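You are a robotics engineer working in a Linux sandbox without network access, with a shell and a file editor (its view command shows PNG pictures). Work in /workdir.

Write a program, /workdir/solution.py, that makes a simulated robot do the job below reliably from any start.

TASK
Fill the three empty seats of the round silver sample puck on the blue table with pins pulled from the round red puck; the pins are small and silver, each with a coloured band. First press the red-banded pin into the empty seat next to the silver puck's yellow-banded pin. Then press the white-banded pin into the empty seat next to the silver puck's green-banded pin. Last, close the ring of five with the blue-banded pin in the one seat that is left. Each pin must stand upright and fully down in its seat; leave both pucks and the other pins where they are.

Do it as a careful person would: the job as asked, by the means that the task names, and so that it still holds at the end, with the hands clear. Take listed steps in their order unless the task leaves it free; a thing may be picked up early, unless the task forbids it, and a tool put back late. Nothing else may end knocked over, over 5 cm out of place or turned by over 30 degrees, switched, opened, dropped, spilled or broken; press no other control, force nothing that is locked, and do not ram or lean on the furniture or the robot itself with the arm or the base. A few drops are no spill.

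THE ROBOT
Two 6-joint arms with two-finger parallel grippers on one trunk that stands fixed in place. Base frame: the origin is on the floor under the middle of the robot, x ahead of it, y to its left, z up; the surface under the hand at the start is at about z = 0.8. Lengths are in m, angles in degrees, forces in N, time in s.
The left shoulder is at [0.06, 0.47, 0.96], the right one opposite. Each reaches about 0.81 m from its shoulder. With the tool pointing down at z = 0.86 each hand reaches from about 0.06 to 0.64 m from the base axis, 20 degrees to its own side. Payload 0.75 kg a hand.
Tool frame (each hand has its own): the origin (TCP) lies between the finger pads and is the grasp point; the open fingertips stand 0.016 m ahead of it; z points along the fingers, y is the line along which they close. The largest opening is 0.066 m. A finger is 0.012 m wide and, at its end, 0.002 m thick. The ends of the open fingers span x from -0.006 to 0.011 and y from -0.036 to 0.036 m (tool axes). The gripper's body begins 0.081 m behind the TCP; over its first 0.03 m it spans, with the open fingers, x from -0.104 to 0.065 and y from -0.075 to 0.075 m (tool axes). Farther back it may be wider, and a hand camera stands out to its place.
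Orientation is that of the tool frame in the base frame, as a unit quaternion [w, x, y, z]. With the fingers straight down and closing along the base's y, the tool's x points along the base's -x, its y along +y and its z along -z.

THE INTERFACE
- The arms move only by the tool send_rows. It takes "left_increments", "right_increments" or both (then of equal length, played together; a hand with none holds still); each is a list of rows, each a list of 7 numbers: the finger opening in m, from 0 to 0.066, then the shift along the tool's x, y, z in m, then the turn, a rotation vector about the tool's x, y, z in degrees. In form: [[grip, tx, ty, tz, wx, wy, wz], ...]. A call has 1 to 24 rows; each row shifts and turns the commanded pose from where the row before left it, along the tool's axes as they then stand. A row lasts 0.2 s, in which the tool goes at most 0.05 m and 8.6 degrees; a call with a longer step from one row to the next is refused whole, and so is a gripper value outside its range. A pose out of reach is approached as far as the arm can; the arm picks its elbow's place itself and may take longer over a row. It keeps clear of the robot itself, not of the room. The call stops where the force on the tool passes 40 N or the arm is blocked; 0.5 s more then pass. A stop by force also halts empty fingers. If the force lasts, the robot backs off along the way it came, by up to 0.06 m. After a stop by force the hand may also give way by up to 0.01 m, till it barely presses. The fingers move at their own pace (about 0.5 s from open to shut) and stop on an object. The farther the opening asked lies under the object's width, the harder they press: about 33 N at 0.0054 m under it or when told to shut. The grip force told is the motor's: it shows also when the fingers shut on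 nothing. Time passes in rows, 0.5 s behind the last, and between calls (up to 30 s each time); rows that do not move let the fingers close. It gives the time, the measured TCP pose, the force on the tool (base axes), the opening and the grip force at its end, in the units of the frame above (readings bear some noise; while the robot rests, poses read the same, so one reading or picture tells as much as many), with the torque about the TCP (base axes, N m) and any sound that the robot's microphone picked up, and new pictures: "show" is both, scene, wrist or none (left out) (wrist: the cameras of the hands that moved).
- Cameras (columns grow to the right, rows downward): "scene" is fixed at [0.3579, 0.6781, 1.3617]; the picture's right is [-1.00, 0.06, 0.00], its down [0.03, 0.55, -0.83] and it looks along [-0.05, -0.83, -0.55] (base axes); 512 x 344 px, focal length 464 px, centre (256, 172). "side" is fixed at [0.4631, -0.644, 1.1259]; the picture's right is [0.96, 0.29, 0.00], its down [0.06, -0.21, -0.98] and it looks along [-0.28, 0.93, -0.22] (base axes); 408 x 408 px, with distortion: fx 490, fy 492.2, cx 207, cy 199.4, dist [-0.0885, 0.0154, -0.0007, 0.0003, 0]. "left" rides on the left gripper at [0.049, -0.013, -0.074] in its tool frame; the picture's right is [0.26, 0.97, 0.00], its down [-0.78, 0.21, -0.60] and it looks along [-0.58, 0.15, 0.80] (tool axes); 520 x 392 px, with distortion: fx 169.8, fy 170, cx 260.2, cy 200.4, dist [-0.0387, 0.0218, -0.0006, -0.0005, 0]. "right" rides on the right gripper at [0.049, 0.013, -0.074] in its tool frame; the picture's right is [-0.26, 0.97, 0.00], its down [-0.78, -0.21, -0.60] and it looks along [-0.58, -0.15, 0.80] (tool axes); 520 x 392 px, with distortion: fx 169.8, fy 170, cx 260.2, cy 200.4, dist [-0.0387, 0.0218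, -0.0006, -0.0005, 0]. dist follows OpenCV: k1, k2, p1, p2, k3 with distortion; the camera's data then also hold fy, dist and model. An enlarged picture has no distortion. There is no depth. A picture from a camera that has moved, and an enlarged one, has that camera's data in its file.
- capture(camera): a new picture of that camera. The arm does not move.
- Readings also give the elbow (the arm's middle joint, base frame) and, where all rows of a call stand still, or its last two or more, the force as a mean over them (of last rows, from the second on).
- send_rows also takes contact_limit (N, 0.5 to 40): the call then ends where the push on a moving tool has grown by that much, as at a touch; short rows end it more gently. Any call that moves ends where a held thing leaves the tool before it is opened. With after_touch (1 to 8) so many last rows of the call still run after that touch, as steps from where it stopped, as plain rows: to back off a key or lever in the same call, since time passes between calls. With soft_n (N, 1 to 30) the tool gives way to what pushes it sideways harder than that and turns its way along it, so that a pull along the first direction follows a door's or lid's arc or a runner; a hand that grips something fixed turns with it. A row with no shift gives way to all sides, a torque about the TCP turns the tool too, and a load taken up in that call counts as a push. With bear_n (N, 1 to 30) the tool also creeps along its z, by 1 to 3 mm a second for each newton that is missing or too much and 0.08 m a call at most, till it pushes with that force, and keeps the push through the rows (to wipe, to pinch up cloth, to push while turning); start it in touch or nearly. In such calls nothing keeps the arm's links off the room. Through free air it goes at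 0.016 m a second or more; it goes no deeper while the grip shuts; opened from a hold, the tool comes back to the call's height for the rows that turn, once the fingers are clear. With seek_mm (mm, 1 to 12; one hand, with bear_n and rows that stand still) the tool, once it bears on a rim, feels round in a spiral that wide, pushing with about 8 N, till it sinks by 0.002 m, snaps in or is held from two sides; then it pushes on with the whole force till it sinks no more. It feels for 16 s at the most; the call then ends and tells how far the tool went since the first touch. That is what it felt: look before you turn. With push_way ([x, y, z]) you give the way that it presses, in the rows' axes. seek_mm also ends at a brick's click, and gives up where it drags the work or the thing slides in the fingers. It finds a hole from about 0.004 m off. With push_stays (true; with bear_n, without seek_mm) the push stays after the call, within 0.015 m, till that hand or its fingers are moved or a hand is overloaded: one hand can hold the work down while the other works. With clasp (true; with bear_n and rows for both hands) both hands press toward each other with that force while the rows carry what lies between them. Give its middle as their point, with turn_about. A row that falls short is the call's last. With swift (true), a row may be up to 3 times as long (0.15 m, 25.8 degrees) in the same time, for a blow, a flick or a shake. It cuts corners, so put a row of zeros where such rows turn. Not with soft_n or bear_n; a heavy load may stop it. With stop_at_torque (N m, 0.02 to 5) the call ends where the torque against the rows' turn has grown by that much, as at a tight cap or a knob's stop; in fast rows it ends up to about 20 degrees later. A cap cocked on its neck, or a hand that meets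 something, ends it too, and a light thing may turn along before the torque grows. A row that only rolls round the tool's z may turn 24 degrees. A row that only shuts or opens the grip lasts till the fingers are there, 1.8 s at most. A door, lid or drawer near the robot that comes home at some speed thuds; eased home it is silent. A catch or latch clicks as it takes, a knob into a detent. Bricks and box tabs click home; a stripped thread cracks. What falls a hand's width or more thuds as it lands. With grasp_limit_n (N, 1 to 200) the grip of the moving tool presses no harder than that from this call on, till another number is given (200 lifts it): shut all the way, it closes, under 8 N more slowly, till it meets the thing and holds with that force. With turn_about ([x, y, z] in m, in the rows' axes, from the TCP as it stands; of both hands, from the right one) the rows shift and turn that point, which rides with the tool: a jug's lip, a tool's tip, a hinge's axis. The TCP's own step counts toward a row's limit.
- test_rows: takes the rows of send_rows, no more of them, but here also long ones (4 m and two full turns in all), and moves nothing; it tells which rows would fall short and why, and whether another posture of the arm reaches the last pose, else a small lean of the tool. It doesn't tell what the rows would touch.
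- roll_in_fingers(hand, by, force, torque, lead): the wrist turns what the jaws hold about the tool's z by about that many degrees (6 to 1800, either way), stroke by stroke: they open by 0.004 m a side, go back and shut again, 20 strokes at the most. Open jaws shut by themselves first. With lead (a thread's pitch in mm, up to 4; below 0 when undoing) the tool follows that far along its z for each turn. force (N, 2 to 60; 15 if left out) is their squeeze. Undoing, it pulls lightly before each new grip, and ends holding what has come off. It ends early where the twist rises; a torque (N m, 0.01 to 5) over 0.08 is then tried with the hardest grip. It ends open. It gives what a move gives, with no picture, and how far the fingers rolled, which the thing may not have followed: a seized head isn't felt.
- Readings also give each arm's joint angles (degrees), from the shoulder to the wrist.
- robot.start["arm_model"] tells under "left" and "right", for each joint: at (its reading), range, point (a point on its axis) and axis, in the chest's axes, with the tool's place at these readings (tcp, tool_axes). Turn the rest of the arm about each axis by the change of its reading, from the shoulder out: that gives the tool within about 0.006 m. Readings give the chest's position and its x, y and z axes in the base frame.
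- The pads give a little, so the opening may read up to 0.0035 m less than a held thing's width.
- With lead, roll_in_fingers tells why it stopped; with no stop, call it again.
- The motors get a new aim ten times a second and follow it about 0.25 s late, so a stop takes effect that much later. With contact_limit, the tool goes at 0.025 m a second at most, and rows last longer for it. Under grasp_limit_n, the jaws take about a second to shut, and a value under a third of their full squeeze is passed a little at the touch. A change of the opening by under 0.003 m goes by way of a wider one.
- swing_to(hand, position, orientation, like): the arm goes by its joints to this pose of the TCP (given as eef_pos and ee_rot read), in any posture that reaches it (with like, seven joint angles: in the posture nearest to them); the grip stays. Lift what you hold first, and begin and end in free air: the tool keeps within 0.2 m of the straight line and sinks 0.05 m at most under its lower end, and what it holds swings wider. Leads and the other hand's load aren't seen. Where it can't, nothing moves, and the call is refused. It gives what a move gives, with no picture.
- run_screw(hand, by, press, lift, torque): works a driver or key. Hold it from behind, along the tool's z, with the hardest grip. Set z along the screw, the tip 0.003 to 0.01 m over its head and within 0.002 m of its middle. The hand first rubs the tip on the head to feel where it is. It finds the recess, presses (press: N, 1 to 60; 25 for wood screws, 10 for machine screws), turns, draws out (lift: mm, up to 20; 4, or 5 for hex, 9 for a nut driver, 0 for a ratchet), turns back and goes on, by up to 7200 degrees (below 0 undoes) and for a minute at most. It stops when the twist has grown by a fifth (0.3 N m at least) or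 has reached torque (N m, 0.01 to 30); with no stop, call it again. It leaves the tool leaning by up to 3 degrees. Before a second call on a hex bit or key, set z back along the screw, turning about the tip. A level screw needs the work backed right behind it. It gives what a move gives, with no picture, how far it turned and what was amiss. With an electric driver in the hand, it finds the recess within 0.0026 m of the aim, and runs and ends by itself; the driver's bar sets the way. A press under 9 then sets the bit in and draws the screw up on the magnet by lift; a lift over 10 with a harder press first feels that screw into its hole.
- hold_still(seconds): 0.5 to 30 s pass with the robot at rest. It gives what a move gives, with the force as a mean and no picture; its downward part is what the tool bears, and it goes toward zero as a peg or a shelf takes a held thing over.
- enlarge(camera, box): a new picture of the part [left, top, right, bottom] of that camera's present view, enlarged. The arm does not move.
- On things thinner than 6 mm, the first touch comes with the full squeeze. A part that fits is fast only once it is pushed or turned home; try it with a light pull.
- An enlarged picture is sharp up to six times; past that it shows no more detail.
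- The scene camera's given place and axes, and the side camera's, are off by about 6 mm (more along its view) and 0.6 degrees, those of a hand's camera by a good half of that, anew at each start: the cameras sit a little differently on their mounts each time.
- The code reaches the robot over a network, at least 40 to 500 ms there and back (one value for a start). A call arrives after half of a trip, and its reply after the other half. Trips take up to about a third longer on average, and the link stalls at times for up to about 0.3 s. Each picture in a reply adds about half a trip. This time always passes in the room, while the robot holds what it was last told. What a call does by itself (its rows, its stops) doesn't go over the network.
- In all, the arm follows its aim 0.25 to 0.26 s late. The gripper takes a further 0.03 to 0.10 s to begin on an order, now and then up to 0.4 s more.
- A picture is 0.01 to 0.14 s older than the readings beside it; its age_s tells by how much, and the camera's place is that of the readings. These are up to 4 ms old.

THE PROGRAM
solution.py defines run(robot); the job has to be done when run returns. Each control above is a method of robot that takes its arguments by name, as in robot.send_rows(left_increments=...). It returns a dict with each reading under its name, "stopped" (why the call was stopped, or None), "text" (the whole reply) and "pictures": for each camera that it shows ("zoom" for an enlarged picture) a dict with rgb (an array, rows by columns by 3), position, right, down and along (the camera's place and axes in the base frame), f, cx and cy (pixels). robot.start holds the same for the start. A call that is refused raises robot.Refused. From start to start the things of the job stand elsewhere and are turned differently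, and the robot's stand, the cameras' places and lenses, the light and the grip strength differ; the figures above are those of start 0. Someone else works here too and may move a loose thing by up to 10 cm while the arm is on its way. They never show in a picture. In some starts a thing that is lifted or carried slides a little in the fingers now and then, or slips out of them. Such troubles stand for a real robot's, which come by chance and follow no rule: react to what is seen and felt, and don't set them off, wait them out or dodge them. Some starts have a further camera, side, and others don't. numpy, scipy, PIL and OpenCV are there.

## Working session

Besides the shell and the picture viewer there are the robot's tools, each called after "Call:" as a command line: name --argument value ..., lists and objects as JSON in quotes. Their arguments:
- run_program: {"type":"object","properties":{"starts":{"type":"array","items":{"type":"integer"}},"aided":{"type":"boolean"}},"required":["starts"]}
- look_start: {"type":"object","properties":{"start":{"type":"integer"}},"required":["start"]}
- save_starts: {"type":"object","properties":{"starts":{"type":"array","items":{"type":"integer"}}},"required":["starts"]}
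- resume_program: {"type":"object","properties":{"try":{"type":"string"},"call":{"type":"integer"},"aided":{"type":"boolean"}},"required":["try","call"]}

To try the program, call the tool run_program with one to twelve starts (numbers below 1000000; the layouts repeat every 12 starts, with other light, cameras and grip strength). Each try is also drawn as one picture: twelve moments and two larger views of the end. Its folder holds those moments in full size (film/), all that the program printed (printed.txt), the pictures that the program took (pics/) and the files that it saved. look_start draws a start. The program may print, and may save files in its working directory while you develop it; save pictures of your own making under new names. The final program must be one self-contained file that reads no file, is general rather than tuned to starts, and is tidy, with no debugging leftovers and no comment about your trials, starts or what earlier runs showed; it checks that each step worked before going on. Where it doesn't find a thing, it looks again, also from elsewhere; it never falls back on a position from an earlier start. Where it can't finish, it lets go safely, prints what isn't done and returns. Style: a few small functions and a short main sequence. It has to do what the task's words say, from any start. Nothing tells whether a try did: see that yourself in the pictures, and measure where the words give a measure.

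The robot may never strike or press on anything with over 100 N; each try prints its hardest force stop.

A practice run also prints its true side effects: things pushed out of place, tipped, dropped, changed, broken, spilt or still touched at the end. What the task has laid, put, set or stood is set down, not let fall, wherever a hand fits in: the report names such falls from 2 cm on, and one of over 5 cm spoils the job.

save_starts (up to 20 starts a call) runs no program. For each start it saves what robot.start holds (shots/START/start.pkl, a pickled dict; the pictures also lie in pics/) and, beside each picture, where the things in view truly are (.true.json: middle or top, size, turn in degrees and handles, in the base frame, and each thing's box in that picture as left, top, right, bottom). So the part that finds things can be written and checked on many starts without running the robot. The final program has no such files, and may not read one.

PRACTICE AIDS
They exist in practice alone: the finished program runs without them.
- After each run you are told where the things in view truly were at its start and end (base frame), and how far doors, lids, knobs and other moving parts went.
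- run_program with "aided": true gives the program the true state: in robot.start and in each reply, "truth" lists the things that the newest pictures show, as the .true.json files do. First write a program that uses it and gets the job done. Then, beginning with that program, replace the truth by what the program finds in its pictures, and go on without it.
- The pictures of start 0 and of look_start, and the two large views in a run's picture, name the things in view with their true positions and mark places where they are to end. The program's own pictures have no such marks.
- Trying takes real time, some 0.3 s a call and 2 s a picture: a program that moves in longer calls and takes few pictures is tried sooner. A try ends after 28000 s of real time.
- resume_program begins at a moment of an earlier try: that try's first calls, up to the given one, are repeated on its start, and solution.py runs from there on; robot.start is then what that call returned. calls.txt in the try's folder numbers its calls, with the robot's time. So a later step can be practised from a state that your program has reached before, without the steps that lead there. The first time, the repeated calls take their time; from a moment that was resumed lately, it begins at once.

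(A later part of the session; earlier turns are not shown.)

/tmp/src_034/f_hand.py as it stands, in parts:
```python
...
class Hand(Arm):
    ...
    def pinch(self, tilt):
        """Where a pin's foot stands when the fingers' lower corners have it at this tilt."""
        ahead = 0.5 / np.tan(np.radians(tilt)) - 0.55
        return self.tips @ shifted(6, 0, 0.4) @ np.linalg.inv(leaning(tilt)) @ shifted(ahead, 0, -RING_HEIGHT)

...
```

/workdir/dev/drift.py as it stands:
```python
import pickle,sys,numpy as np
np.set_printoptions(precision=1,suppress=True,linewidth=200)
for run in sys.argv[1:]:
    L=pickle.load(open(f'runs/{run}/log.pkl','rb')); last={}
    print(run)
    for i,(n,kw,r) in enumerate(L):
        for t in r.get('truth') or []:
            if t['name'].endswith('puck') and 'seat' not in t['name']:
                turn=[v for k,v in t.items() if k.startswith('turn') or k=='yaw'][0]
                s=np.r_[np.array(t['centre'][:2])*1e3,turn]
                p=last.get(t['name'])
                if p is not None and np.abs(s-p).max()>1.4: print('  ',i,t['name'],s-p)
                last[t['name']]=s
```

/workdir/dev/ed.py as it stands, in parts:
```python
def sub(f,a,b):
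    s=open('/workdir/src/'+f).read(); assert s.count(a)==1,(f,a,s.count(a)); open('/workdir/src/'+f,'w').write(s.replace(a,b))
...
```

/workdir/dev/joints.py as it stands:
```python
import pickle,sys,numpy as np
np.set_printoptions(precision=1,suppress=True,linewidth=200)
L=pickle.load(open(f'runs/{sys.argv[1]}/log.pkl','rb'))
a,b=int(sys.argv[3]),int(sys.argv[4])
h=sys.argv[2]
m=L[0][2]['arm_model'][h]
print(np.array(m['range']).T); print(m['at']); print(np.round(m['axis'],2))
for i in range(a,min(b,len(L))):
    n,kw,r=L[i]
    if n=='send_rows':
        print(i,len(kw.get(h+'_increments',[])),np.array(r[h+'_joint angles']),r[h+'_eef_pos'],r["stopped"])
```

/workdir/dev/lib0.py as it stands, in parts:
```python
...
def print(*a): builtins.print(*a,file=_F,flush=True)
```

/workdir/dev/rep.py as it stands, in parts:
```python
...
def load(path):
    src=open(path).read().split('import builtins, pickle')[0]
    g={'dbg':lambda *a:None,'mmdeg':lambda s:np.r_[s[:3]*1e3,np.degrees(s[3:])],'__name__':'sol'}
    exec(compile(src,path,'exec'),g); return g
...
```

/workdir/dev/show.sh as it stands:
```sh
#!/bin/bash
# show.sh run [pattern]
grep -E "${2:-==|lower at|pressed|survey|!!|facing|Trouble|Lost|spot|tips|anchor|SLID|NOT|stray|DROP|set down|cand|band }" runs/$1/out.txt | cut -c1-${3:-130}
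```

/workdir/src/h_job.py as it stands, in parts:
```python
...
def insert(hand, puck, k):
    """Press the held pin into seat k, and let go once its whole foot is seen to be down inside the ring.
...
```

```bash
cd /workdir && cat > dev/creep.py <<'E'
import pickle,glob,sys,numpy as np
for f in sorted(glob.glob(f'runs/{sys.argv[1]}*/log.pkl')):
    try: L=pickle.load(open(f,'rb'))
    except Exception: continue
    out=[]
    for name in ('silver','red'):
        s=[(r.get('time'),t['yaw']) for n,kw,r in L for t in r.get('truth') or [] if t['name']==name+' sample puck' and r.get('time') is not None]
        if not s: continue
        s=np.array(s); d=(np.diff(s[:,1])+180)%360-180
        if abs(d.sum())>=5: out.append(f'{name} total {d.sum():.0f} steps {np.count_nonzero(d)} max {np.abs(d).max():.0f} T {s[-1,0]:.0f}')
    print(f.split('/')[1],*out) if out else print('.',end='')
E
python3 dev/creep.py '0[23]'
```

```text
......024_start55 silver total 24 steps 28 max 1 T 1724
.026_start55 silver total 12 steps 3 max 11 T 684
..027_start55 red total -5 steps 2 max 3 T 771
027_start61 red total -5 steps 3 max 2 T 957
...028_start66 red total 8 steps 5 max 3 T 397
028_start69 silver total -7 steps 8 max 2 T 356
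....029_start76 red total 10 steps 1 max 10 T 294
029_start77 red total -7 steps 4 max 6 T 360
........030_start86 silver total -6 steps 5 max 2 T 456 red total 6 steps 3 max 5 T 456
...030_start90 red total 6 steps 3 max 4 T 313
.....031_start45 red total -8 steps 3 max 6 T 267
.031_start47 red total 11 steps 3 max 7 T 272
031_start52 red total 8 steps 11 max 3 T 311
...031_start97 red total 5 steps 1 max 5 T 290
031_start98 red total -11 steps 3 max 6 T 276
...032_start16 red total 6 steps 4 max 6 T 545
..................034_start45 silver total 15 steps 13 max 2 T 374
..
```

```bash
cd /workdir && cat dev/slides.py; python3 dev/slides.py 2>&1 | tail -60 | cut -c1-200
```

```text
import glob,re,numpy as np
np.set_printoptions(precision=1,suppress=True)
num=lambda s:np.array(s.split(),float)
carries=[]
for run in sorted(glob.glob('runs/02[0-9]_*')+glob.glob('runs/030_*')+glob.glob('runs/03[3-9]_*')+glob.glob('runs/04*')):
    try: lines=open(run+'/out.txt').read().split('\n')
    except: continue
    if any('DROP call' in l for l in lines): continue
    cur=None
    for l in lines:
        m=re.search(r'== (\w+) \w+ tilt (\d+)',l)
        if m: cur=dict(run=run[5:],c=m[1],tilt=int(m[2]),obs=[],end='',touched=False); carries.append(cur); continue
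        if cur is None: continue
        m=re.search(r'^ *(\d+) +pin q (\S+).*corner at \[(.*?)\] lean (\S+)',l)
        if m and float(m[2])>0.3: cur['obs'].append((int(m[1]),num(m[3]),float(m[4]),cur['touched']))
        if 'dipped' in l and cur['obs']: cur['touched']=True
        if 'not in the fingers' in l and not cur['end']: cur['end']='DROP '+l.split()[0]
n=0
for c in carries:
    o=c['obs']; s=[]
    for a,b in zip(o,o[1:]):
        d=a[1]-b[1]
        if np.hypot(d[0],d[2])>0.7: s.append(f"{b[0]}(+{b[0]-o[0][0]}):{d[[0,2]]}{'T' if b[3] else ''}")
    if o and (s or c['end']): print(c['run'],c['c'],c['tilt'],'first',o[0][1][[0,2]],*s,'last',o[-1][0],o[-1][1][[0,2]],'lean',o[-1][2],c['end'])
C=np.array([c['obs'][0][1] for c in carries if c['obs']]); print(len(C),C.mean(0),C.std(0))
026_start55 red 33 first [-1.8  1.5] 111(+29):[-0.2 -1.2] last 113 [-1.7  2.7] lean 2.8 
027_start55 red 33 first [-7.3  4.2] last 89 [-7.3  4.2] lean 0.5 DROP 92
027_start61 red 27 first [3.7 5.9] last 68 [3.7 5.9] lean 1.0 DROP 71
027_start61 white 30 first [-0.4  3. ] 157(+3):[-0.3 -1. ] last 157 [-0.  4.] lean 2.6 
027_start61 white 36 first [2.3 5.8] last 191 [2.3 5.8] lean 1.5 DROP 194
027_start61 white 36 first [1.6 5. ] last 246 [1.6 5. ] lean 1.6 DROP 249
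027_start61 white 36 first [-1.   3.6] 301(+8):[-0.4 -1. ] last 319 [-0.7  4.7] lean 0.6 
027_start63 red 42 first [-7.5  4.9] last 66 [-7.5  4.9] lean 1.4 DROP 69
027_start63 red 42 first [-1.6  4.5] 116(+11):[-0.9 -0.6] last 135 [-0.5  5.1] lean 1.6 
029_start73 red 42 first [-1.3  3. ] 33(+8):[ 0.4 -1.1] 49(+24):[0.6 0.5]T last 49 [-2.3  3.7] lean 1.7 
029_start73 white 36 first [0.2 2.3] 154(+71):[-0.1 -1.6]T last 154 [0.1 4.2] lean 1.5 DROP 156
029_start74 white 39 first [-0.3  2.5] 77(+8):[-0.5 -1.4] last 93 [0.3 4.6] lean 1.4 
029_start76 white 21 first [-0.1  2.8] 77(+8):[-0.1 -1.1] last 91 [-0.2  3.8] lean 0.7 
029_start81 white 15 first [-1.9  2.3] 77(+8):[-0.4 -0.6] last 91 [-1.5  3. ] lean 2.5 
029_start83 red 21 first [-0.8  2.5] 33(+8):[ 0.1 -1.4] last 49 [-1.1  4. ] lean 1.0 
030_start84 red 21 first [-1.8  3. ] 33(+8):[ 0.1 -1.1] last 41 [-2.   4.1] lean 1.7 DROP 43
030_start85 red 42 first [-0.5  2.9] 59(+8):[ 0.1 -1.1] last 87 [-0.4  3.5] lean 13.6 
030_start85 white 36 first [-1.7  3.3] 142(+22):[-0.4 -1.1] last 148 [-1.3  4.4] lean 1.0 
030_start85 blue 42 first [0.5 2.8] 188(+16):[-0.2 -1.2] last 214 [0.7 4.2] lean 1.2 
030_start93 red 15 first [-0.6  1.2] 28(+3):[ 0.8 -0.8] last 49 [-1.2  2.2] lean 2.2 
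033_start26 red 42 first [2.3 2.5] 32(+7):[ 1.4 -0.7] last 56 [0.9 3.3] lean 0.9 
033_start26 white 39 first [0.1 3. ] 204(+7):[-0.1 -1.2] last 216 [0.2 4.3] lean 1.7 
033_start26 white 39 first [0.9 2.9] last 260 [0.9 3. ] lean 1.3 DROP 262
034_start37 red 42 first [-0.7  3.3] 27(+2):[-0.8 -1.5] 35(+10):[-1.2  0.5] last 48 [1.5 4.4] lean 3.1 
034_start37 white 36 first [0.9 3. ] 81(+10):[-0.2 -0.7] last 92 [1.1 3.9] lean 0.8 
034_start38 white 42 first [0.2 3.4] 77(+7):[-0.1 -1.3] last 91 [0.4 5.1] lean 1.2 
034_start38 blue 45 first [1.1 3. ] 123(+7):[-0.4 -1.7] last 126 [1.  4.9] lean 2.3 
034_start42 white 18 first [1.  2.6] last 73 [1.1 2.6] lean 2.5 DROP 76
034_start44 blue 36 first [-0.7  3.1] 125(+10):[ 0.1 -1.3] last 138 [-0.8  4.4] lean 1.1 
034_start45 red 15 first [-1.3  2.1] 34(+7):[-0.1 -1.1] last 54 [-1.2  3.3] lean 2.8 
193 [-0.7  0.   2.9] [1.3 0.2 0.7]
```

```bash
cd /workdir && cat >> dev/slides.py <<'E'
for pre,f in (('02',lambda t:0.55/np.tan(np.radians(t))),('030',lambda t:0.55/np.tan(np.radians(t))),('034',lambda t:0.5/np.tan(np.radians(t))-0.55),('036',lambda t:0.5/np.tan(np.radians(t))-0.55)):
    E=np.array([[c['tilt'],c['obs'][min(1,len(c['obs'])-1)][1][0]+f(c['tilt']),c['obs'][0][1][2]] for c in carries if c['obs'] and c['run'].startswith(pre) and not c['run'].startswith(('020','021','022','023','024','025','026','027'))])
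    if len(E):
        for lo,hi in ((15,22),(23,34),(35,46)):
            e=E[(E[:,0]>=lo)&(E[:,0]<=hi)]
            if len(e): print(pre,lo,hi,len(e),'x err',e[:,1].mean().round(2),e[:,1].std().round(2),'z',e[:,2].mean().round(2),e[:,2].std().round(2))
E
python3 dev/slides.py | tail -9; grep -E "^ *(6[4-9]|7[0-7]) " runs/034_start42/out.txt | grep -E "lower|pin q|anchor|!!" | cut -c1-170
```

```text
02 15 22 30 x err 0.63 0.61 z 2.67 0.52
02 23 34 6 x err 0.2 0.67 z 2.76 0.21
02 35 46 11 x err 0.32 0.87 z 2.86 0.31
030 15 22 16 x err 0.91 0.63 z 2.61 0.65
030 23 34 6 x err 0.24 0.57 z 2.62 0.16
030 35 46 13 x err 0.02 0.65 z 3.02 0.56
034 15 22 21 x err 0.68 0.93 z 2.76 0.39
034 23 34 4 x err 0.94 0.43 z 2.62 0.19
034 35 46 12 x err 0.25 0.57 z 3.11 0.13
 65   lower at [ 2.68  0.28 10.12] miss 0.59 
 67   lower at [1.82 0.07 3.24] miss 0.76 
 69   lower at [0.77 0.2  0.21] miss 0.73 dipped
 71     pin q 0.59 0.59  [-1.14  0.15  0.59 -0.28 -1.25] corner at [1.04 0.05 2.6 ] lean 2.3 gap 0.0088
 71     anchor 0.83
 73     pin q 0.58 0.49  [-0.03  0.01  0.    0.02 -0.22] corner at [1.07 0.04 2.6 ] lean 2.5 gap 0.0088
 75    !! send_rows stopped in row 12 (right hand): the held thing left the tool; the commanded pose is now the measured one ['time: 189.0', "right joints allow a turn ab
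```

```bash
cd /workdir && python3 - <<'E'
import sys; sys.path.insert(0,'dev')
from ed import *
sub('f_hand.py','ahead = 0.5 / np.tan(np.radians(tilt)) - 0.55','ahead = 0.8 / np.tan(np.radians(tilt)) - 0.7')
E
python3 dev/build.py dev
```

```text
1179 lines
```

Call:
run_program --starts '[38,26,14,2,43,45]' --aided true

```text
start 38: the program ran to its end; ended at 448 s after 188 calls; force stops 0; side effects: none; picture: runs/036_start38/film.png
truly, at the start (base frame, m): red sample pin middle [0.385, -0.163, 0.831], turned -90.0 degrees; seat of the silver sample puck top [0.401, 0.146, 0.822], turned -127.0 degrees; white sample pin middle [0.365, -0.149, 0.831], turned -90.0 degrees; seat of the silver sample puck top [0.361, 0.147, 0.822], turned -127.0 degrees; blue sample pin middle [0.405, -0.149, 0.831], turned -90.0 degrees; seat of the silver sample puck top [0.381, 0.161, 0.822], turned -127.0 degrees; yellow sample pin middle [0.373, -0.125, 0.831], turned -90.0 degrees; green sample pin middle [0.397, -0.125, 0.831], turned -90.0 degrees; red sample puck middle [0.385, -0.142, 0.812], turned -90.0 degrees; green sample pin middle [0.368, 0.123, 0.831], turned -127.0 degrees; yellow sample pin middle [0.393, 0.123, 0.831], turned -127.0 degrees; silver sample puck middle [0.381, 0.14, 0.812], turned -127.0 degrees; tool head middle [0.605, -0.254, 0.825], turned 147.0 degrees; scan button middle [0.738, -0.15, 0.863], slid to -0.0 (shut 0.0, open 0.003); right shutter button middle [0.738, -0.06, 0.863], slid to -0.0 (shut 0.0, open 0.003)
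truly, at the end (base frame, m): red sample pin middle [0.399, 0.131, 0.831], turned -66.0 degrees; seat of the silver sample puck top [0.399, 0.132, 0.822], turned -132.0 degrees; white sample pin middle [0.359, 0.137, 0.831], turned -66.0 degrees; seat of the silver sample puck top [0.359, 0.136, 0.822], turned -132.0 degrees; blue sample pin middle [0.381, 0.148, 0.831], turned -84.0 degrees; seat of the silver sample puck top [0.38, 0.148, 0.822], turned -132.0 degrees; x-ray lamp middle [0.563, -0.55, 0.885], turned -90.0 degrees; left shutter lamp middle [0.602, -0.473, 0.885], turned -90.0 degrees; right shutter lamp middle [0.549, -0.626, 0.885], turned -90.0 degrees; yellow sample pin middle [0.375, -0.125, 0.831], turned -92.0 degrees; red sample puck middle [0.386, -0.142, 0.812], turned -92.0 degrees; green sample pin middle [0.399, -0.126, 0.831], turned -92.0 degrees; green sample pin middle [0.365, 0.113, 0.831], turned -140.0 degrees; silver sample puck middle [0.378, 0.127, 0.812], turned -132.0 degrees; yellow sample pin middle [0.388, 0.11, 0.831], turned -131.0 degrees; left mirror knob middle [0.69, -0.488, 1.039], turned to 0.0 degrees (shut -150.0, open 150.0)
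truly, parts that move: scan button slides from 0 (shut) to 3 (open) mm: -0 at the start, -0 to -0 on the way, -0 at the end; right shutter button slides from 0 (shut) to 3 (open) mm: -0 at the start, -0 to -0 on the way, -0 at the end; table top drawer slides from 0 (shut) to 340 (open) mm: 0 at the start, 0 to 0 on the way, 0 at the end; x-ray off button slides from 0 (shut) to 3 (open) mm: -0 at the start, -0 to -0 on the way, -0 at the end; x-ray start button slides from 0 (shut) to 3 (open) mm: -0 at the start, -0 to -0 on the way, -0 at the end; left shutter button slides from 0 (shut) to 3 (open) mm: -0 at the start, -0 to -0 on the way, -0 at the end; left mirror knob turns from -150 (shut) to 150 (open) degrees: 0 at the start, 0 to 0 on the way, 0 at the end
Looking again: the pin is not in the fingers.

start 26: the program ran to its end; ended at 377 s after 144 calls; force stops 0; side effects: none; picture: runs/036_start26/film.png
truly, at the start (base frame, m): red sample pin middle [0.385, -0.163, 0.831], turned -90.0 degrees; seat of the silver sample puck top [0.401, 0.146, 0.822], turned -127.0 degrees; white sample pin middle [0.365, -0.148, 0.831], turned -90.0 degrees; seat of the silver sample puck top [0.361, 0.147, 0.822], turned -127.0 degrees; blue sample pin middle [0.405, -0.148, 0.831], turned -90.0 degrees; seat of the silver sample puck top [0.381, 0.161, 0.822], turned -127.0 degrees; yellow sample pin middle [0.373, -0.125, 0.831], turned -90.0 degrees; green sample pin middle [0.397, -0.125, 0.831], turned -90.0 degrees; red sample puck middle [0.385, -0.142, 0.812], turned -90.0 degrees; green sample pin middle [0.368, 0.123, 0.831], turned -127.0 degrees; yellow sample pin middle [0.393, 0.123, 0.831], turned -127.0 degrees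; silver sample puck middle [0.381, 0.14, 0.812], turned -127.0 degrees; tool head middle [0.605, -0.254, 0.825], turned 147.0 degrees; scan button middle [0.738, -0.15, 0.863], slid to -0.0 (shut 0.0, open 0.003); right shutter button middle [0.738, -0.06, 0.863], slid to -0.0 (shut 0.0, open 0.003); x-ray off button middle [0.738, 0.12, 0.863], slid to -0.0 (shut 0.0, open 0.003)
truly, at the end (base frame, m): red sample pin middle [0.403, 0.144, 0.831], turned -96.0 degrees; seat of the silver sample puck top [0.403, 0.145, 0.822], turned -127.0 degrees; white sample pin middle [0.364, 0.145, 0.831], turned -124.0 degrees; seat of the silver sample puck top [0.363, 0.145, 0.822], turned -127.0 degrees; blue sample pin middle [0.382, 0.159, 0.831], turned -123.0 degrees; seat of the silver sample puck top [0.383, 0.159, 0.822], turned -127.0 degrees; x-ray lamp middle [0.564, -0.55, 0.885], turned -90.0 degrees; left shutter lamp middle [0.602, -0.473, 0.885], turned -90.0 degrees; right shutter lamp middle [0.549, -0.626, 0.885], turned -90.0 degrees; yellow sample pin middle [0.375, -0.126, 0.831], turned -92.0 degrees; red sample puck middle [0.387, -0.144, 0.812], turned -92.0 degrees; silver sample puck middle [0.383, 0.138, 0.812], turned -127.0 degrees; green sample pin middle [0.371, 0.121, 0.831], turned -127.0 degrees; green sample pin middle [0.4, -0.127, 0.831], turned -92.0 degrees; yellow sample pin middle [0.395, 0.121, 0.831], turned -127.0 degrees; left mirror knob middle [0.69, -0.487, 1.039], turned to 0.0 degrees (shut -150.0, open 150.0)
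truly, parts that move: scan button slides from 0 (shut) to 3 (open) mm: -0 at the start, -0 to -0 on the way, -0 at the end; right shutter button slides from 0 (shut) to 3 (open) mm: -0 at the start, -0 to -0 on the way, -0 at the end; x-ray off button slides from 0 (shut) to 3 (open) mm: -0 at the start, -0 to -0 on the way, -0 at the end; left shutter button slides from 0 (shut) to 3 (open) mm: -0 at the start, -0 to -0 on the way, -0 at the end; x-ray start button slides from 0 (shut) to 3 (open) mm: -0 at the start, -0 to -0 on the way, -0 at the end; table top drawer slides from 0 (shut) to 340 (open) mm: 0 at the start, 0 to 0 on the way, 0 at the end; left mirror knob turns from -150 (shut) to 150 (open) degrees: 0 at the start, 0 to 0 on the way, 0 at the end

start 14: the program ran to its end; ended at 319 s after 142 calls; force stops 0; side effects: none; picture: runs/036_start14/film.png
truly, at the start (base frame, m): red sample pin middle [0.385, -0.163, 0.831], turned -90.0 degrees; seat of the silver sample puck top [0.401, 0.146, 0.822], turned -127.0 degrees; white sample pin middle [0.365, -0.148, 0.831], turned -90.0 degrees; seat of the silver sample puck top [0.361, 0.147, 0.822], turned -127.0 degrees; blue sample pin middle [0.405, -0.148, 0.831], turned -90.0 degrees; seat of the silver sample puck top [0.381, 0.161, 0.822], turned -127.0 degrees; yellow sample pin middle [0.373, -0.125, 0.831], turned -90.0 degrees; green sample pin middle [0.397, -0.125, 0.831], turned -90.0 degrees; red sample puck middle [0.385, -0.142, 0.812], turned -90.0 degrees; green sample pin middle [0.368, 0.123, 0.831], turned -127.0 degrees; yellow sample pin middle [0.393, 0.123, 0.831], turned -127.0 degrees; silver sample puck middle [0.381, 0.14, 0.812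], turned -127.0 degrees; tool head middle [0.605, -0.254, 0.825], turned 147.0 degrees; scan button middle [0.738, -0.15, 0.863], slid to -0.0 (shut 0.0, open 0.003); right shutter button middle [0.738, -0.06, 0.863], slid to -0.0 (shut 0.0, open 0.003)
truly, at the end (base frame, m): red sample pin middle [0.4, 0.144, 0.831], turned -67.0 degrees; seat of the silver sample puck top [0.4, 0.145, 0.822], turned -131.0 degrees; white sample pin middle [0.36, 0.149, 0.831], turned -66.0 degrees; seat of the silver sample puck top [0.36, 0.149, 0.822], turned -131.0 degrees; blue sample pin middle [0.381, 0.161, 0.831], turned -92.0 degrees; seat of the silver sample puck top [0.381, 0.161, 0.822], turned -131.0 degrees; x-ray lamp middle [0.564, -0.55, 0.885], turned -90.0 degrees; left shutter lamp middle [0.602, -0.473, 0.885], turned -90.0 degrees; right shutter lamp middle [0.549, -0.626, 0.885], turned -90.0 degrees; green sample pin middle [0.366, 0.124, 0.831], turned -131.0 degrees; silver sample puck middle [0.38, 0.14, 0.812], turned -131.0 degrees; yellow sample pin middle [0.373, -0.126, 0.831], turned -90.0 degrees; red sample puck middle [0.385, -0.143, 0.812], turned -90.0 degrees; yellow sample pin middle [0.39, 0.122, 0.831], turned -131.0 degrees; green sample pin middle [0.398, -0.126, 0.831], turned -90.0 degrees; left mirror knob middle [0.69, -0.487, 1.039], turned to 0.0 degrees (shut -150.0, open 150.0)
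truly, parts that move: scan button slides from 0 (shut) to 3 (open) mm: -0 at the start, -0 to -0 on the way, -0 at the end; right shutter button slides from 0 (shut) to 3 (open) mm: -0 at the start, -0 to -0 on the way, -0 at the end; table top drawer slides from 0 (shut) to 340 (open) mm: 0 at the start, 0 to 0 on the way, 0 at the end; x-ray start button slides from 0 (shut) to 3 (open) mm: -0 at the start, -0 to -0 on the way, -0 at the end; x-ray off button slides from 0 (shut) to 3 (open) mm: -0 at the start, -0 to -0 on the way, -0 at the end; left shutter button slides from 0 (shut) to 3 (open) mm: -0 at the start, -0 to -0 on the way, -0 at the end; left mirror knob turns from -150 (shut) to 150 (open) degrees: 0 at the start, 0 to 0 on the way, 0 at the end

start 2: the program ran to its end; ended at 323 s after 144 calls; force stops 0; side effects: none; picture: runs/036_start2/film.png
truly, at the start (base frame, m): red sample pin middle [0.385, -0.163, 0.831], turned -90.0 degrees; seat of the silver sample puck top [0.401, 0.146, 0.822], turned -127.0 degrees; white sample pin middle [0.365, -0.149, 0.831], turned -90.0 degrees; seat of the silver sample puck top [0.361, 0.147, 0.822], turned -127.0 degrees; blue sample pin middle [0.405, -0.149, 0.831], turned -90.0 degrees; seat of the silver sample puck top [0.381, 0.161, 0.822], turned -127.0 degrees; yellow sample pin middle [0.373, -0.125, 0.831], turned -90.0 degrees; green sample pin middle [0.397, -0.125, 0.831], turned -90.0 degrees; red sample puck middle [0.385, -0.142, 0.812], turned -90.0 degrees; green sample pin middle [0.368, 0.123, 0.831], turned -127.0 degrees; yellow sample pin middle [0.393, 0.123, 0.831], turned -127.0 degrees; silver sample puck middle [0.381, 0.14, 0.812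], turned -127.0 degrees; tool head middle [0.605, -0.254, 0.825], turned 147.0 degrees; scan button middle [0.738, -0.15, 0.863], slid to -0.0 (shut 0.0, open 0.003); right shutter button middle [0.738, -0.06, 0.863], slid to -0.0 (shut 0.0, open 0.003)
truly, at the end (base frame, m): red sample pin middle [0.403, 0.144, 0.831], turned -92.0 degrees; seat of the silver sample puck top [0.403, 0.144, 0.822], turned -127.0 degrees; white sample pin middle [0.363, 0.144, 0.831], turned -124.0 degrees; seat of the silver sample puck top [0.363, 0.145, 0.822], turned -127.0 degrees; blue sample pin middle [0.383, 0.158, 0.831], turned -123.0 degrees; seat of the silver sample puck top [0.383, 0.159, 0.822], turned -127.0 degrees; x-ray lamp middle [0.563, -0.55, 0.885], turned -90.0 degrees; left shutter lamp middle [0.602, -0.473, 0.885], turned -90.0 degrees; right shutter lamp middle [0.549, -0.626, 0.885], turned -90.0 degrees; yellow sample pin middle [0.375, -0.125, 0.831], turned -92.0 degrees; red sample puck middle [0.387, -0.143, 0.812], turned -92.0 degrees; green sample pin middle [0.369, 0.121, 0.831], turned -127.0 degrees; silver sample puck middle [0.383, 0.138, 0.812], turned -127.0 degrees; green sample pin middle [0.4, -0.126, 0.831], turned -92.0 degrees; yellow sample pin middle [0.395, 0.121, 0.831], turned -127.0 degrees; left mirror knob middle [0.69, -0.488, 1.039], turned to 0.0 degrees (shut -150.0, open 150.0)
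truly, parts that move: scan button slides from 0 (shut) to 3 (open) mm: -0 at the start, -0 to -0 on the way, -0 at the end; right shutter button slides from 0 (shut) to 3 (open) mm: -0 at the start, -0 to -0 on the way, -0 at the end; left shutter button slides from 0 (shut) to 3 (open) mm: -0 at the start, -0 to -0 on the way, -0 at the end; x-ray off button slides from 0 (shut) to 3 (open) mm: -0 at the start, -0 to -0 on the way, -0 at the end; x-ray start button slides from 0 (shut) to 3 (open) mm: -0 at the start, -0 to -0 on the way, -0 at the end; table top drawer slides from 0 (shut) to 340 (open) mm: 0 at the start, 0 to 0 on the way, 0 at the end; left mirror knob turns from -150 (shut) to 150 (open) degrees: 0 at the start, 0 to 0 on the way, 0 at the end
solution.py:575: RuntimeWarning: divide by zero encountered in scalar divide
  dbg('    colour', self.name, *[np.round(c[0] / c[1], 2) for c in colours])

start 43: the program ran to its end; ended at 352 s after 146 calls; force stops 2, the hardest at 40 N; side effects: none; picture: runs/036_start43/film.png
truly, at the start (base frame, m): red sample pin middle [0.613, -0.171, 0.831], turned -90.0 degrees; seat of the silver sample puck top [0.519, 0.098, 0.822], turned -10.0 degrees; white sample pin middle [0.593, -0.156, 0.831], turned -90.0 degrees; seat of the silver sample puck top [0.537, 0.062, 0.822], turned -10.0 degrees; blue sample pin middle [0.633, -0.156, 0.831], turned -90.0 degrees; seat of the silver sample puck top [0.515, 0.074, 0.822], turned -10.0 degrees; yellow sample pin middle [0.601, -0.133, 0.831], turned -90.0 degrees; red sample puck middle [0.613, -0.15, 0.812], turned -90.0 degrees; green sample pin middle [0.625, -0.133, 0.831], turned -90.0 degrees; yellow sample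 pin middle [0.544, 0.101, 0.831], turned -10.0 degrees; silver sample puck middle [0.534, 0.083, 0.812], turned -10.0 degrees; green sample pin middle [0.555, 0.079, 0.831], turned -10.0 degrees; tool head middle [0.705, -0.304, 0.825], turned 147.0 degrees
truly, at the end (base frame, m): red sample pin middle [0.519, 0.096, 0.831], turned -98.0 degrees; seat of the silver sample puck top [0.519, 0.096, 0.822], turned -10.0 degrees; white sample pin middle [0.537, 0.06, 0.831], turned -58.0 degrees; seat of the silver sample puck top [0.536, 0.06, 0.822], turned -10.0 degrees; blue sample pin middle [0.515, 0.072, 0.831], turned -53.0 degrees; seat of the silver sample puck top [0.515, 0.071, 0.822], turned -10.0 degrees
truly, parts that move: left shutter button slides from 0 (shut) to 3 (open) mm: -0 at the start, -0 to -0 on the way, -0 at the end; x-ray off button slides from 0 (shut) to 3 (open) mm: -0 at the start, -0 to -0 on the way, -0 at the end; right shutter button slides from 0 (shut) to 3 (open) mm: -0 at the start, -0 to -0 on the way, -0 at the end; x-ray start button slides from 0 (shut) to 3 (open) mm: -0 at the start, -0 to -0 on the way, -0 at the end; scan button slides from 0 (shut) to 3 (open) mm: -0 at the start, -0 to -0 on the way, -0 at the end; voltage dial turns from 0 (shut) to 270 (open) degrees: 270 at the start, 270 to 270 on the way, 270 at the end

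start 45: the program ran to its end; ended at 298 s after 140 calls; force stops 0; side effects: none; picture: runs/036_start45/film.png
truly, at the start (base frame, m): red sample pin middle [0.385, -0.301, 0.831], turned -90.0 degrees; seat of the silver sample puck top [0.451, -0.194, 0.822], turned -174.0 degrees; white sample pin middle [0.365, -0.286, 0.831], turned -90.0 degrees; seat of the silver sample puck top [0.424, -0.164, 0.822], turned -174.0 degrees; blue sample pin middle [0.405, -0.286, 0.831], turned -90.0 degrees; seat of the silver sample puck top [0.449, -0.169, 0.822], turned -174.0 degrees; green sample pin middle [0.412, -0.185, 0.831], turned -174.0 degrees; yellow sample pin middle [0.373, -0.263, 0.831], turned -90.0 degrees; green sample pin middle [0.397, -0.263, 0.831], turned -90.0 degrees; red sample puck middle [0.385, -0.28, 0.812], turned -90.0 degrees; silver sample puck middle [0.433, -0.183, 0.812], turned -174.0 degrees; yellow sample pin middle [0.429, -0.204, 0.831], turned -174.0 degrees; x-ray lamp middle [0.564, -0.55, 0.885], turned -90.0 degrees; left shutter lamp middle [0.602, -0.473, 0.885], turned -90.0 degrees; tool head middle [0.605, -0.254, 0.825], turned 147.0 degrees; left mirror knob middle [0.69, -0.487, 1.039], turned to 0.0 degrees (shut -150.0, open 150.0)
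truly, at the end (base frame, m): red sample pin middle [0.451, -0.195, 0.831], turned -83.0 degrees; seat of the silver sample puck top [0.451, -0.195, 0.822], turned -174.0 degrees; white sample pin middle [0.424, -0.166, 0.831], turned -84.0 degrees; seat of the silver sample puck top [0.424, -0.165, 0.822], turned -174.0 degrees; blue sample pin middle [0.448, -0.171, 0.831], turned -82.0 degrees; seat of the silver sample puck top [0.448, -0.171, 0.822], turned -174.0 degrees; yellow sample pin middle [0.374, -0.263, 0.831], turned -92.0 degrees; red sample puck middle [0.386, -0.281, 0.812], turned -92.0 degrees; green sample pin middle [0.399, -0.264, 0.831], turned -92.0 degrees; yellow sample pin middle [0.428, -0.205, 0.831], turned -174.0 degrees; green sample pin middle [0.412, -0.187, 0.831], turned -174.0 degrees; left shutter lamp middle [0.602, -0.473, 0.885], turned -90.0 degrees; right shutter lamp middle [0.549, -0.626, 0.885], turned -90.0 degrees; silver sample puck middle [0.433, -0.185, 0.812], turned -174.0 degrees; left mirror knob middle [0.69, -0.487, 1.039], turned to 0.0 degrees (shut -150.0, open 150.0)
truly, parts that move: left mirror knob turns from -150 (shut) to 150 (open) degrees: 0 at the start, 0 to 0 on the way, 0 at the end; scan button slides from 0 (shut) to 3 (open) mm: -0 at the start, -0 to -0 on the way, -0 at the end; right shutter button slides from 0 (shut) to 3 (open) mm: -0 at the start, -0 to -0 on the way, -0 at the end
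```

```bash
cd /workdir; python3 dev/judge.py 036 | cut -c1-220; grep -H WHIRL runs/036*/out.txt; grep -h "roll rate" runs/036*/out.txt | awk '{print $4, $7}' | sort -rn | head -8 | tr '\n' ';'; echo; python3 dev/drift.py 036_start38; dev/show.sh 036_start38 "==|pressed|survey|!!|Lost|SLID|WHIRL|facing" 170 | tail -42; dev/show.sh 036_start43 '!!' 200
```

```text
036_start2 OK   drift 2mm/2 3mm/0 calls 145 picks 3 press 3 stray 0 anch 3 slid 0 unexp 0 notfound 0 stops 0 | minq pin 0.42 puck 0.47
036_start14 OK   drift 1mm/0 1mm/4 calls 143 picks 3 press 3 stray 0 anch 3 slid 0 unexp 0 notfound 0 stops 0 | minq pin 0.45 puck 0.49
036_start26 OK   drift 3mm/2 3mm/0 calls 145 picks 3 press 3 stray 0 anch 3 slid 2 unexp 0 notfound 0 stops 0 | minq pin 0.44 puck 0.47
036_start38 OK   drift 1mm/2 13mm/5 calls 189 picks 4 press 4 stray 0 anch 5 slid 1 unexp 3 notfound 0 stops 0 | minq pin 0.36 puck 0.35 Lost the pin is not in the fingers
036_start43 OK   drift 1mm/4 2mm/0 calls 147 picks 3 press 3 stray 0 anch 3 slid 3 unexp 0 notfound 0 stops 2 | minq pin 0.44 puck 0.50
036_start45 OK   drift 1mm/2 2mm/0 calls 141 picks 3 press 3 stray 0 anch 3 slid 1 unexp 0 notfound 0 stops 0 | minq pin 0.43 puck 0.56
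runs/036_start14/out.txt:136   WHIRL 14.710138786653726 -31.183342865747527
runs/036_start38/out.txt:167   WHIRL 100.72201587586581 1.9683315969359874
12.8 19;11.7 14;10.4 23;10.2 22;9.7 -25;9.6 28;9.5 24;9.4 25;
036_start38
   49 silver sample puck [-1. -3.  1.]
   53 silver sample puck [ -1.  -4. -11.]
   55 silver sample puck [ 0. -2.  1.]
   90 silver sample puck [3. 1. 4.]
   91 silver sample puck [-2. -2. -1.]
   140 silver sample puck [-1. -3.  1.]
 13   survey red puck {'white': 3, 'green': 1, 'red': 4, 'yellow': 2, 'blue': 0} rim 0.1 [ 390.47 -131.22  814.59] lean 3.7 ok
 13 == red left tilt 45 from red puck [  6.18 -19.8   -0.05] 
 13   facing cost 2.6 clr 3.9 el 46 w 39 sw 20
 27   facing cost 1.0 clr 9.0 el 120 w 32 sw 30
 31 Lost the pin is not in the fingers
 31   facing cost 0.0 clr 9.0 el 109 w 35 sw 0
 34   survey silver puck {'green': 3, 'red': array([-5.23,  0.05,  0.01]), 'yellow': 4} rim 0.1 [383.45 151.09 818.69] lean 2.8 UNEXPECTED
 34   facing cost 0.0 clr 9.0 el 109 w 35 sw 0
 37   survey silver puck {'green': 3, 'red': array([-5.36,  0.12, -0.  ]), 'yellow': 4} rim 0.2 [381.64 152.23 818.01] lean 2.7 UNEXPECTED
 37   facing cost 0.0 clr 9.0 el 109 w 35 sw 0
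 40   survey silver puck {'green': 3, 'red': array([-5.07,  0.11, -0.01]), 'yellow': 4} rim 0.1 [385.86 150.33 819.92] lean 3.1 UNEXPECTED
 40 == red left tilt 24 from silver puck [-5.06  0.11 -0.02] loose
 40   facing cost 0.6 clr 3.1 el 111 w 29 sw -20
 60   facing cost 0.0 clr 9.0 el 108 w 34 sw 0
 65   survey silver puck {'green': 3, 'yellow': 4} rim 0.2 [381.36 142.21 818.8 ] lean 2.8 ok
 65   facing cost 0.1 clr 7.5 el 107 w 28 sw 0
 81   pressed [ 1.17 -0.17  3.81] rim 3.37 3.56
 89   pressed [-1.01 -0.6   1.46] rim 0.91 1.31
 91   facing cost 0.0 clr 9.0 el 107 w 36 sw 0
 95   survey silver puck {'red': 0, 'green': 3, 'yellow': 4} rim 0.1 [381.58 140.14 819.08] lean 2.9 ok
 95   facing cost 0.0 clr 9.0 el 56 w 41 sw 0
 98   survey red puck {'green': 1, 'white': 3, 'yellow': 2, 'blue': 0} rim 0.1 [ 392.27 -129.24  814.2 ] lean 4.1 ok
 98 == white left tilt 42 from red puck [-16.86 -12.26  -0.14] 
 98   facing cost 0.5 clr 4.6 el 54 w 38 sw 20
118   facing cost 1.0 clr 9.0 el 117 w 32 sw 30
123   survey silver puck {'red': 0, 'green': 3, 'yellow': 4} rim 0.1 [386.22 142.2  821.78] lean 4.7 ok
123   facing cost 1.0 clr 8.9 el 122 w 31 sw 30
139   pressed [ 0.39 -0.31  0.03] rim -0.42 -0.21
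141   facing cost 0.0 clr 9.0 el 105 w 37 sw 0
145   survey silver puck {'white': 2, 'red': 0, 'green': 3, 'yellow': 4} rim 0.1 [381.71 139.15 819.6 ] lean 2.8 ok
145   facing cost 0.0 clr 9.0 el 56 w 41 sw 0
148   survey red puck {'green': 1, 'blue': 0, 'yellow': 2} rim 0.0 [ 392.99 -130.35  814.8 ] lean 4.1 ok
148 == blue left tilt 45 from red puck [20.83  0.04 -0.06] 
148   facing cost 2.1 clr 4.2 el 47 w 37 sw -20
162   facing cost 1.0 clr 9.0 el 118 w 32 sw 30
167   survey silver puck {'red': 0, 'white': 2, 'yellow': 4, 'green': 3} rim 0.1 [386.69 140.33 822.26] lean 4.6 ok
167   facing cost 1.6 clr 9.0 el 123 w 24 sw -30
167   WHIRL 100.72201587586581 1.9683315969359874
171     pin q 0.63 0.63 SLID [-0.14  0.19 -1.44  0.97  0.26] corner at [ 0.35 -0.23  4.8 ] lean 0.9 gap 0.0092
180   pressed [ 0.74  0.22 -0.51] rim -1.03 -0.69
182   facing cost 0.0 clr 9.0 el 109 w 31 sw 0
186   survey silver puck {'white': 2, 'red': 0, 'green': 3, 'yellow': 4, 'blue': 1} rim 0.1 [382.17 138.68 819.21] lean 3.1 ok
 52    !! send_rows stopped in row 13 (right hand): the force on the tool passed its limit at 40 N (the readings are from after the stop); the commanded pose is now the measured one ['time: 125.0', "r
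 53    !! send_rows stopped in row 3 (right hand): the force on the tool passed its limit at 40 N (the readings are from after the stop); the commanded pose is now the measured one ['time: 127.0', "ri
```

```bash
cd /workdir && grep -E "^ *(4[89]|5[0-7]) " runs/036_start43/out.txt | grep -v "fit \|pin \[\|colour" | cut -c1-150; python3 - <<'E'
import pickle
L=pickle.load(open('/workdir/runs/036_start43/log.pkl','rb'))
for i in range(44,58):
    n,kw,r=L[i]
    if n=='send_rows': print(i,r['right_eef_pos'],r['right_force'],r['right_joint angles'])
E
grep -E "roll rate|WHIRL|facing|==" runs/036_start14/out.txt | tail -22 | cut -c1-100;  python3 dev/joints.py 036_start14 left 108 145 | tail -n +11
```

```text
 48     pin q 0.47 0.48  [-0.   -0.02  0.01 -0.08 -0.03] corner at [-0.67  0.14  4.73] lean 0.9 gap 0.0093
 48   lower at [-0.27 -0.25 -0.09] miss 0.54 dipped
 49       dq [0.   0.47 0.   0.   0.   0.  ] miss [-0.09 -0.17 -0.63  0.7   0.35 -0.6 ] sag [-0.06 -0.7   0.68  0.18 -0.66  0.15] [0.16 1.14 0.37 0.21
 50     pin q 0.47 0.47  [-0.   -0.01 -0.    0.01  0.01] corner at [-0.67  0.15  4.73] lean 0.9 gap 0.0093
 50   pressed [-0.09 -0.05 -0.23] rim -0.82 -0.34
 52    !! send_rows stopped in row 13 (right hand): the force on the tool passed its limit at 40 N (the readings are from after the stop); the command
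 52       dq [ 0.   -2.48  0.    2.47  2.39 -3.25] miss [ 0.02 -0.13  0.19 -0.26 -0.37  0.26] sag [-0.06 -0.7   0.68  0.18 -0.66  0.15] [0.16 1.14 0.3
 52   facing cost 0.1 clr 9.0 el 53 w 32 sw 0
 52       roll rate 0.8 least wrist 32
 53    !! send_rows stopped in row 3 (right hand): the force on the tool passed its limit at 40 N (the readings are from after the stop); the commande
 53       dq [-1.12 -9.33 13.38 -2.12 -2.    3.88] miss [  0.82   7.   -10.68   1.7    0.82  -3.2 ] sag [-0.06 -0.7   0.68  0.18 -0.66  0.15] [0.16 1.
 53       roll rate 0.6 least wrist 32
 54       dq [-0.82 -7.   10.68 -1.7  -0.82  3.2 ] miss [ 0.22 -0.16  0.64  0.22 -0.52  0.12] sag [-0.06 -0.7   0.68  0.18 -0.66  0.15] [0.16 1.14 0.3
 56   survey silver puck {'yellow': 1, 'green': 0, 'red': 2} rim 0.3 [533.13  97.01 834.49] lean 6.8 ok
 56   facing cost 0.0 clr 9.0 el 60 w 51 sw 0
 56       roll rate 0.2 least wrist 32
 57       dq [-19.12  -6.44   6.5    1.48  19.1   -1.19] miss [-0.   -0.08  0.4   0.77 -0.37 -0.32] sag [-0.14 -0.63  0.43  0.1  -0.46  0.1 ] [0.18 1.
45 [0.5052, 0.1093, 0.8549] [11.8, 17.9, -0.6] [54.2, 61.2, 0.0, 40.6, -12.3, 31.8, 7.1]
47 [0.5047, 0.1086, 0.8496] [-0.4, 0.3, -0.2] [54.2, 61.7, 0.0, 40.5, -12.0, 32.0, 6.8]
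49 [0.5052, 0.1091, 0.8494] [-4.6, -4.9, 0.8] [54.1, 62.0, 0.0, 39.9, -11.3, 32.4, 6.2]
51 [0.5059, 0.1091, 0.8506] [10.8, 16.1, 1.1] [54.1, 62.0, 0.0, 39.7, -11.5, 32.4, 6.2]
52 [0.5025, 0.1101, 0.8766] [-1.7, -2.5, 1.2] [54.1, 59.4, 0.0, 39.9, -9.3, 34.4, 3.2]
53 [0.5041, 0.1054, 0.8884] [-20.0, -27.8, -0.9] [53.8, 57.1, 0.0, 42.6, -9.7, 33.2, 3.9]
54 [0.4954, 0.0775, 0.895] [1.5, 2.3, -2.2] [53.2, 49.9, 0.0, 53.9, -11.2, 31.9, 7.2]
57 [0.5918, -0.1394, 0.8847] [-1.2, -1.8, -0.6] [34.1, 43.4, 0.0, 60.8, -8.9, 50.6, 5.7]
 71       roll rate 2.3 least wrist 32
 75   facing cost 1.0 clr 9.0 el 124 w 31 sw 30
 75       roll rate 1.8 least wrist 31
 78       roll rate 1.7 least wrist 32
 91   facing cost 0.0 clr 9.0 el 107 w 36 sw 0
 92       roll rate 8.7 least wrist 27
 95   facing cost 0.0 clr 9.0 el 56 w 41 sw 0
 95       roll rate 0.4 least wrist 35
 98 == blue left tilt 45 from red puck [21.    0.04 -0.04] 
 98   facing cost 0.8 clr 2.8 el 53 w 29 sw -10
 98       roll rate 3.2 least wrist 33
100       roll rate 0.9 least wrist 31
114   facing cost 1.0 clr 9.0 el 122 w 32 sw 30
115       roll rate 7.9 least wrist 17
119   facing cost 1.6 clr 9.0 el 125 w 24 sw -30
119       roll rate 9.7 least wrist -25
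122       roll rate 7.5 least wrist -26
135   facing cost 0.0 clr 9.0 el 111 w 32 sw 0
136   WHIRL 14.710138786653726 -31.183342865747527
137       roll rate 0.1 least wrist -47
140       roll rate 0.0 least wrist -40
141       roll rate 0.1 least wrist -94
109 7 [ 58.6  56.6   0.   51.5  12.6  30.4 -22.4] [0.4068, -0.1402, 0.8349] None
111 5 [ 58.6  56.6   0.   51.5  12.5  30.2 -22.6] [0.4075, -0.1406, 0.8359] None
113 13 [ 58.6  54.3   0.   51.4  12.7  32.5 -22.9] [0.4051, -0.1409, 0.8599] None
115 13 [ 58.6  51.9   0.   51.3  11.8  34.  -21.5] [0.4055, -0.1407, 0.8852] None
116 24 [ 58.6  12.4   0.  122.1 -72.   31.8 101.3] [0.3718, 0.1507, 0.8879] None
120 19 [  32.5   11.5    0.   124.4 -108.8  -25.8   76.8] [0.3804, 0.1687, 0.8777] None
123 6 [ 31.4  13.9   0.  126.1 -93.4 -25.7  60.2] [0.3861, 0.1699, 0.8659] None
126 10 [ 31.4  16.7   0.  126.1 -87.4 -24.8  54.7] [0.3898, 0.1707, 0.8491] None
128 6 [ 31.5  17.1   0.  126.2 -87.7 -24.9  54.3] [0.3881, 0.171, 0.8459] None
130 8 [ 31.5  17.9   0.  126.2 -87.5 -25.   54.7] [0.3864, 0.1714, 0.8398] None
132 8 [ 31.4  18.2   0.  126.  -87.2 -25.3  54.9] [0.3867, 0.1707, 0.8394] None
134 5 [ 31.5  18.1   0.  126.  -87.3 -25.   54.8] [0.3868, 0.1706, 0.8395] None
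135 13 [ 31.4  13.5   0.  126.  -95.2 -25.7  63.7] [0.3854, 0.1704, 0.8673] None
136 11 [ 31.4  10.5   0.  126.  -99.1 -26.   68.9] [0.3852, 0.1704, 0.8867] None
137 13 [  42.    16.4    0.   103.7 -175.1  -47.   156.9] [0.3835, 0.1623, 0.8867] None
138 9 [  46.6   12.9    0.   110.4 -174.7  -31.2  173.4] [0.3705, 0.1273, 0.8949] None
141 10 [  45.3   -9.4    0.   123.6 -175.1  -40.   173.2] [0.3129, 0.1989, 0.9636] None
142 18 [  12.7  -27.5    0.   113.4 -174.6  -94.   173.5] [0.2648, 0.4047, 1.0763] None
```

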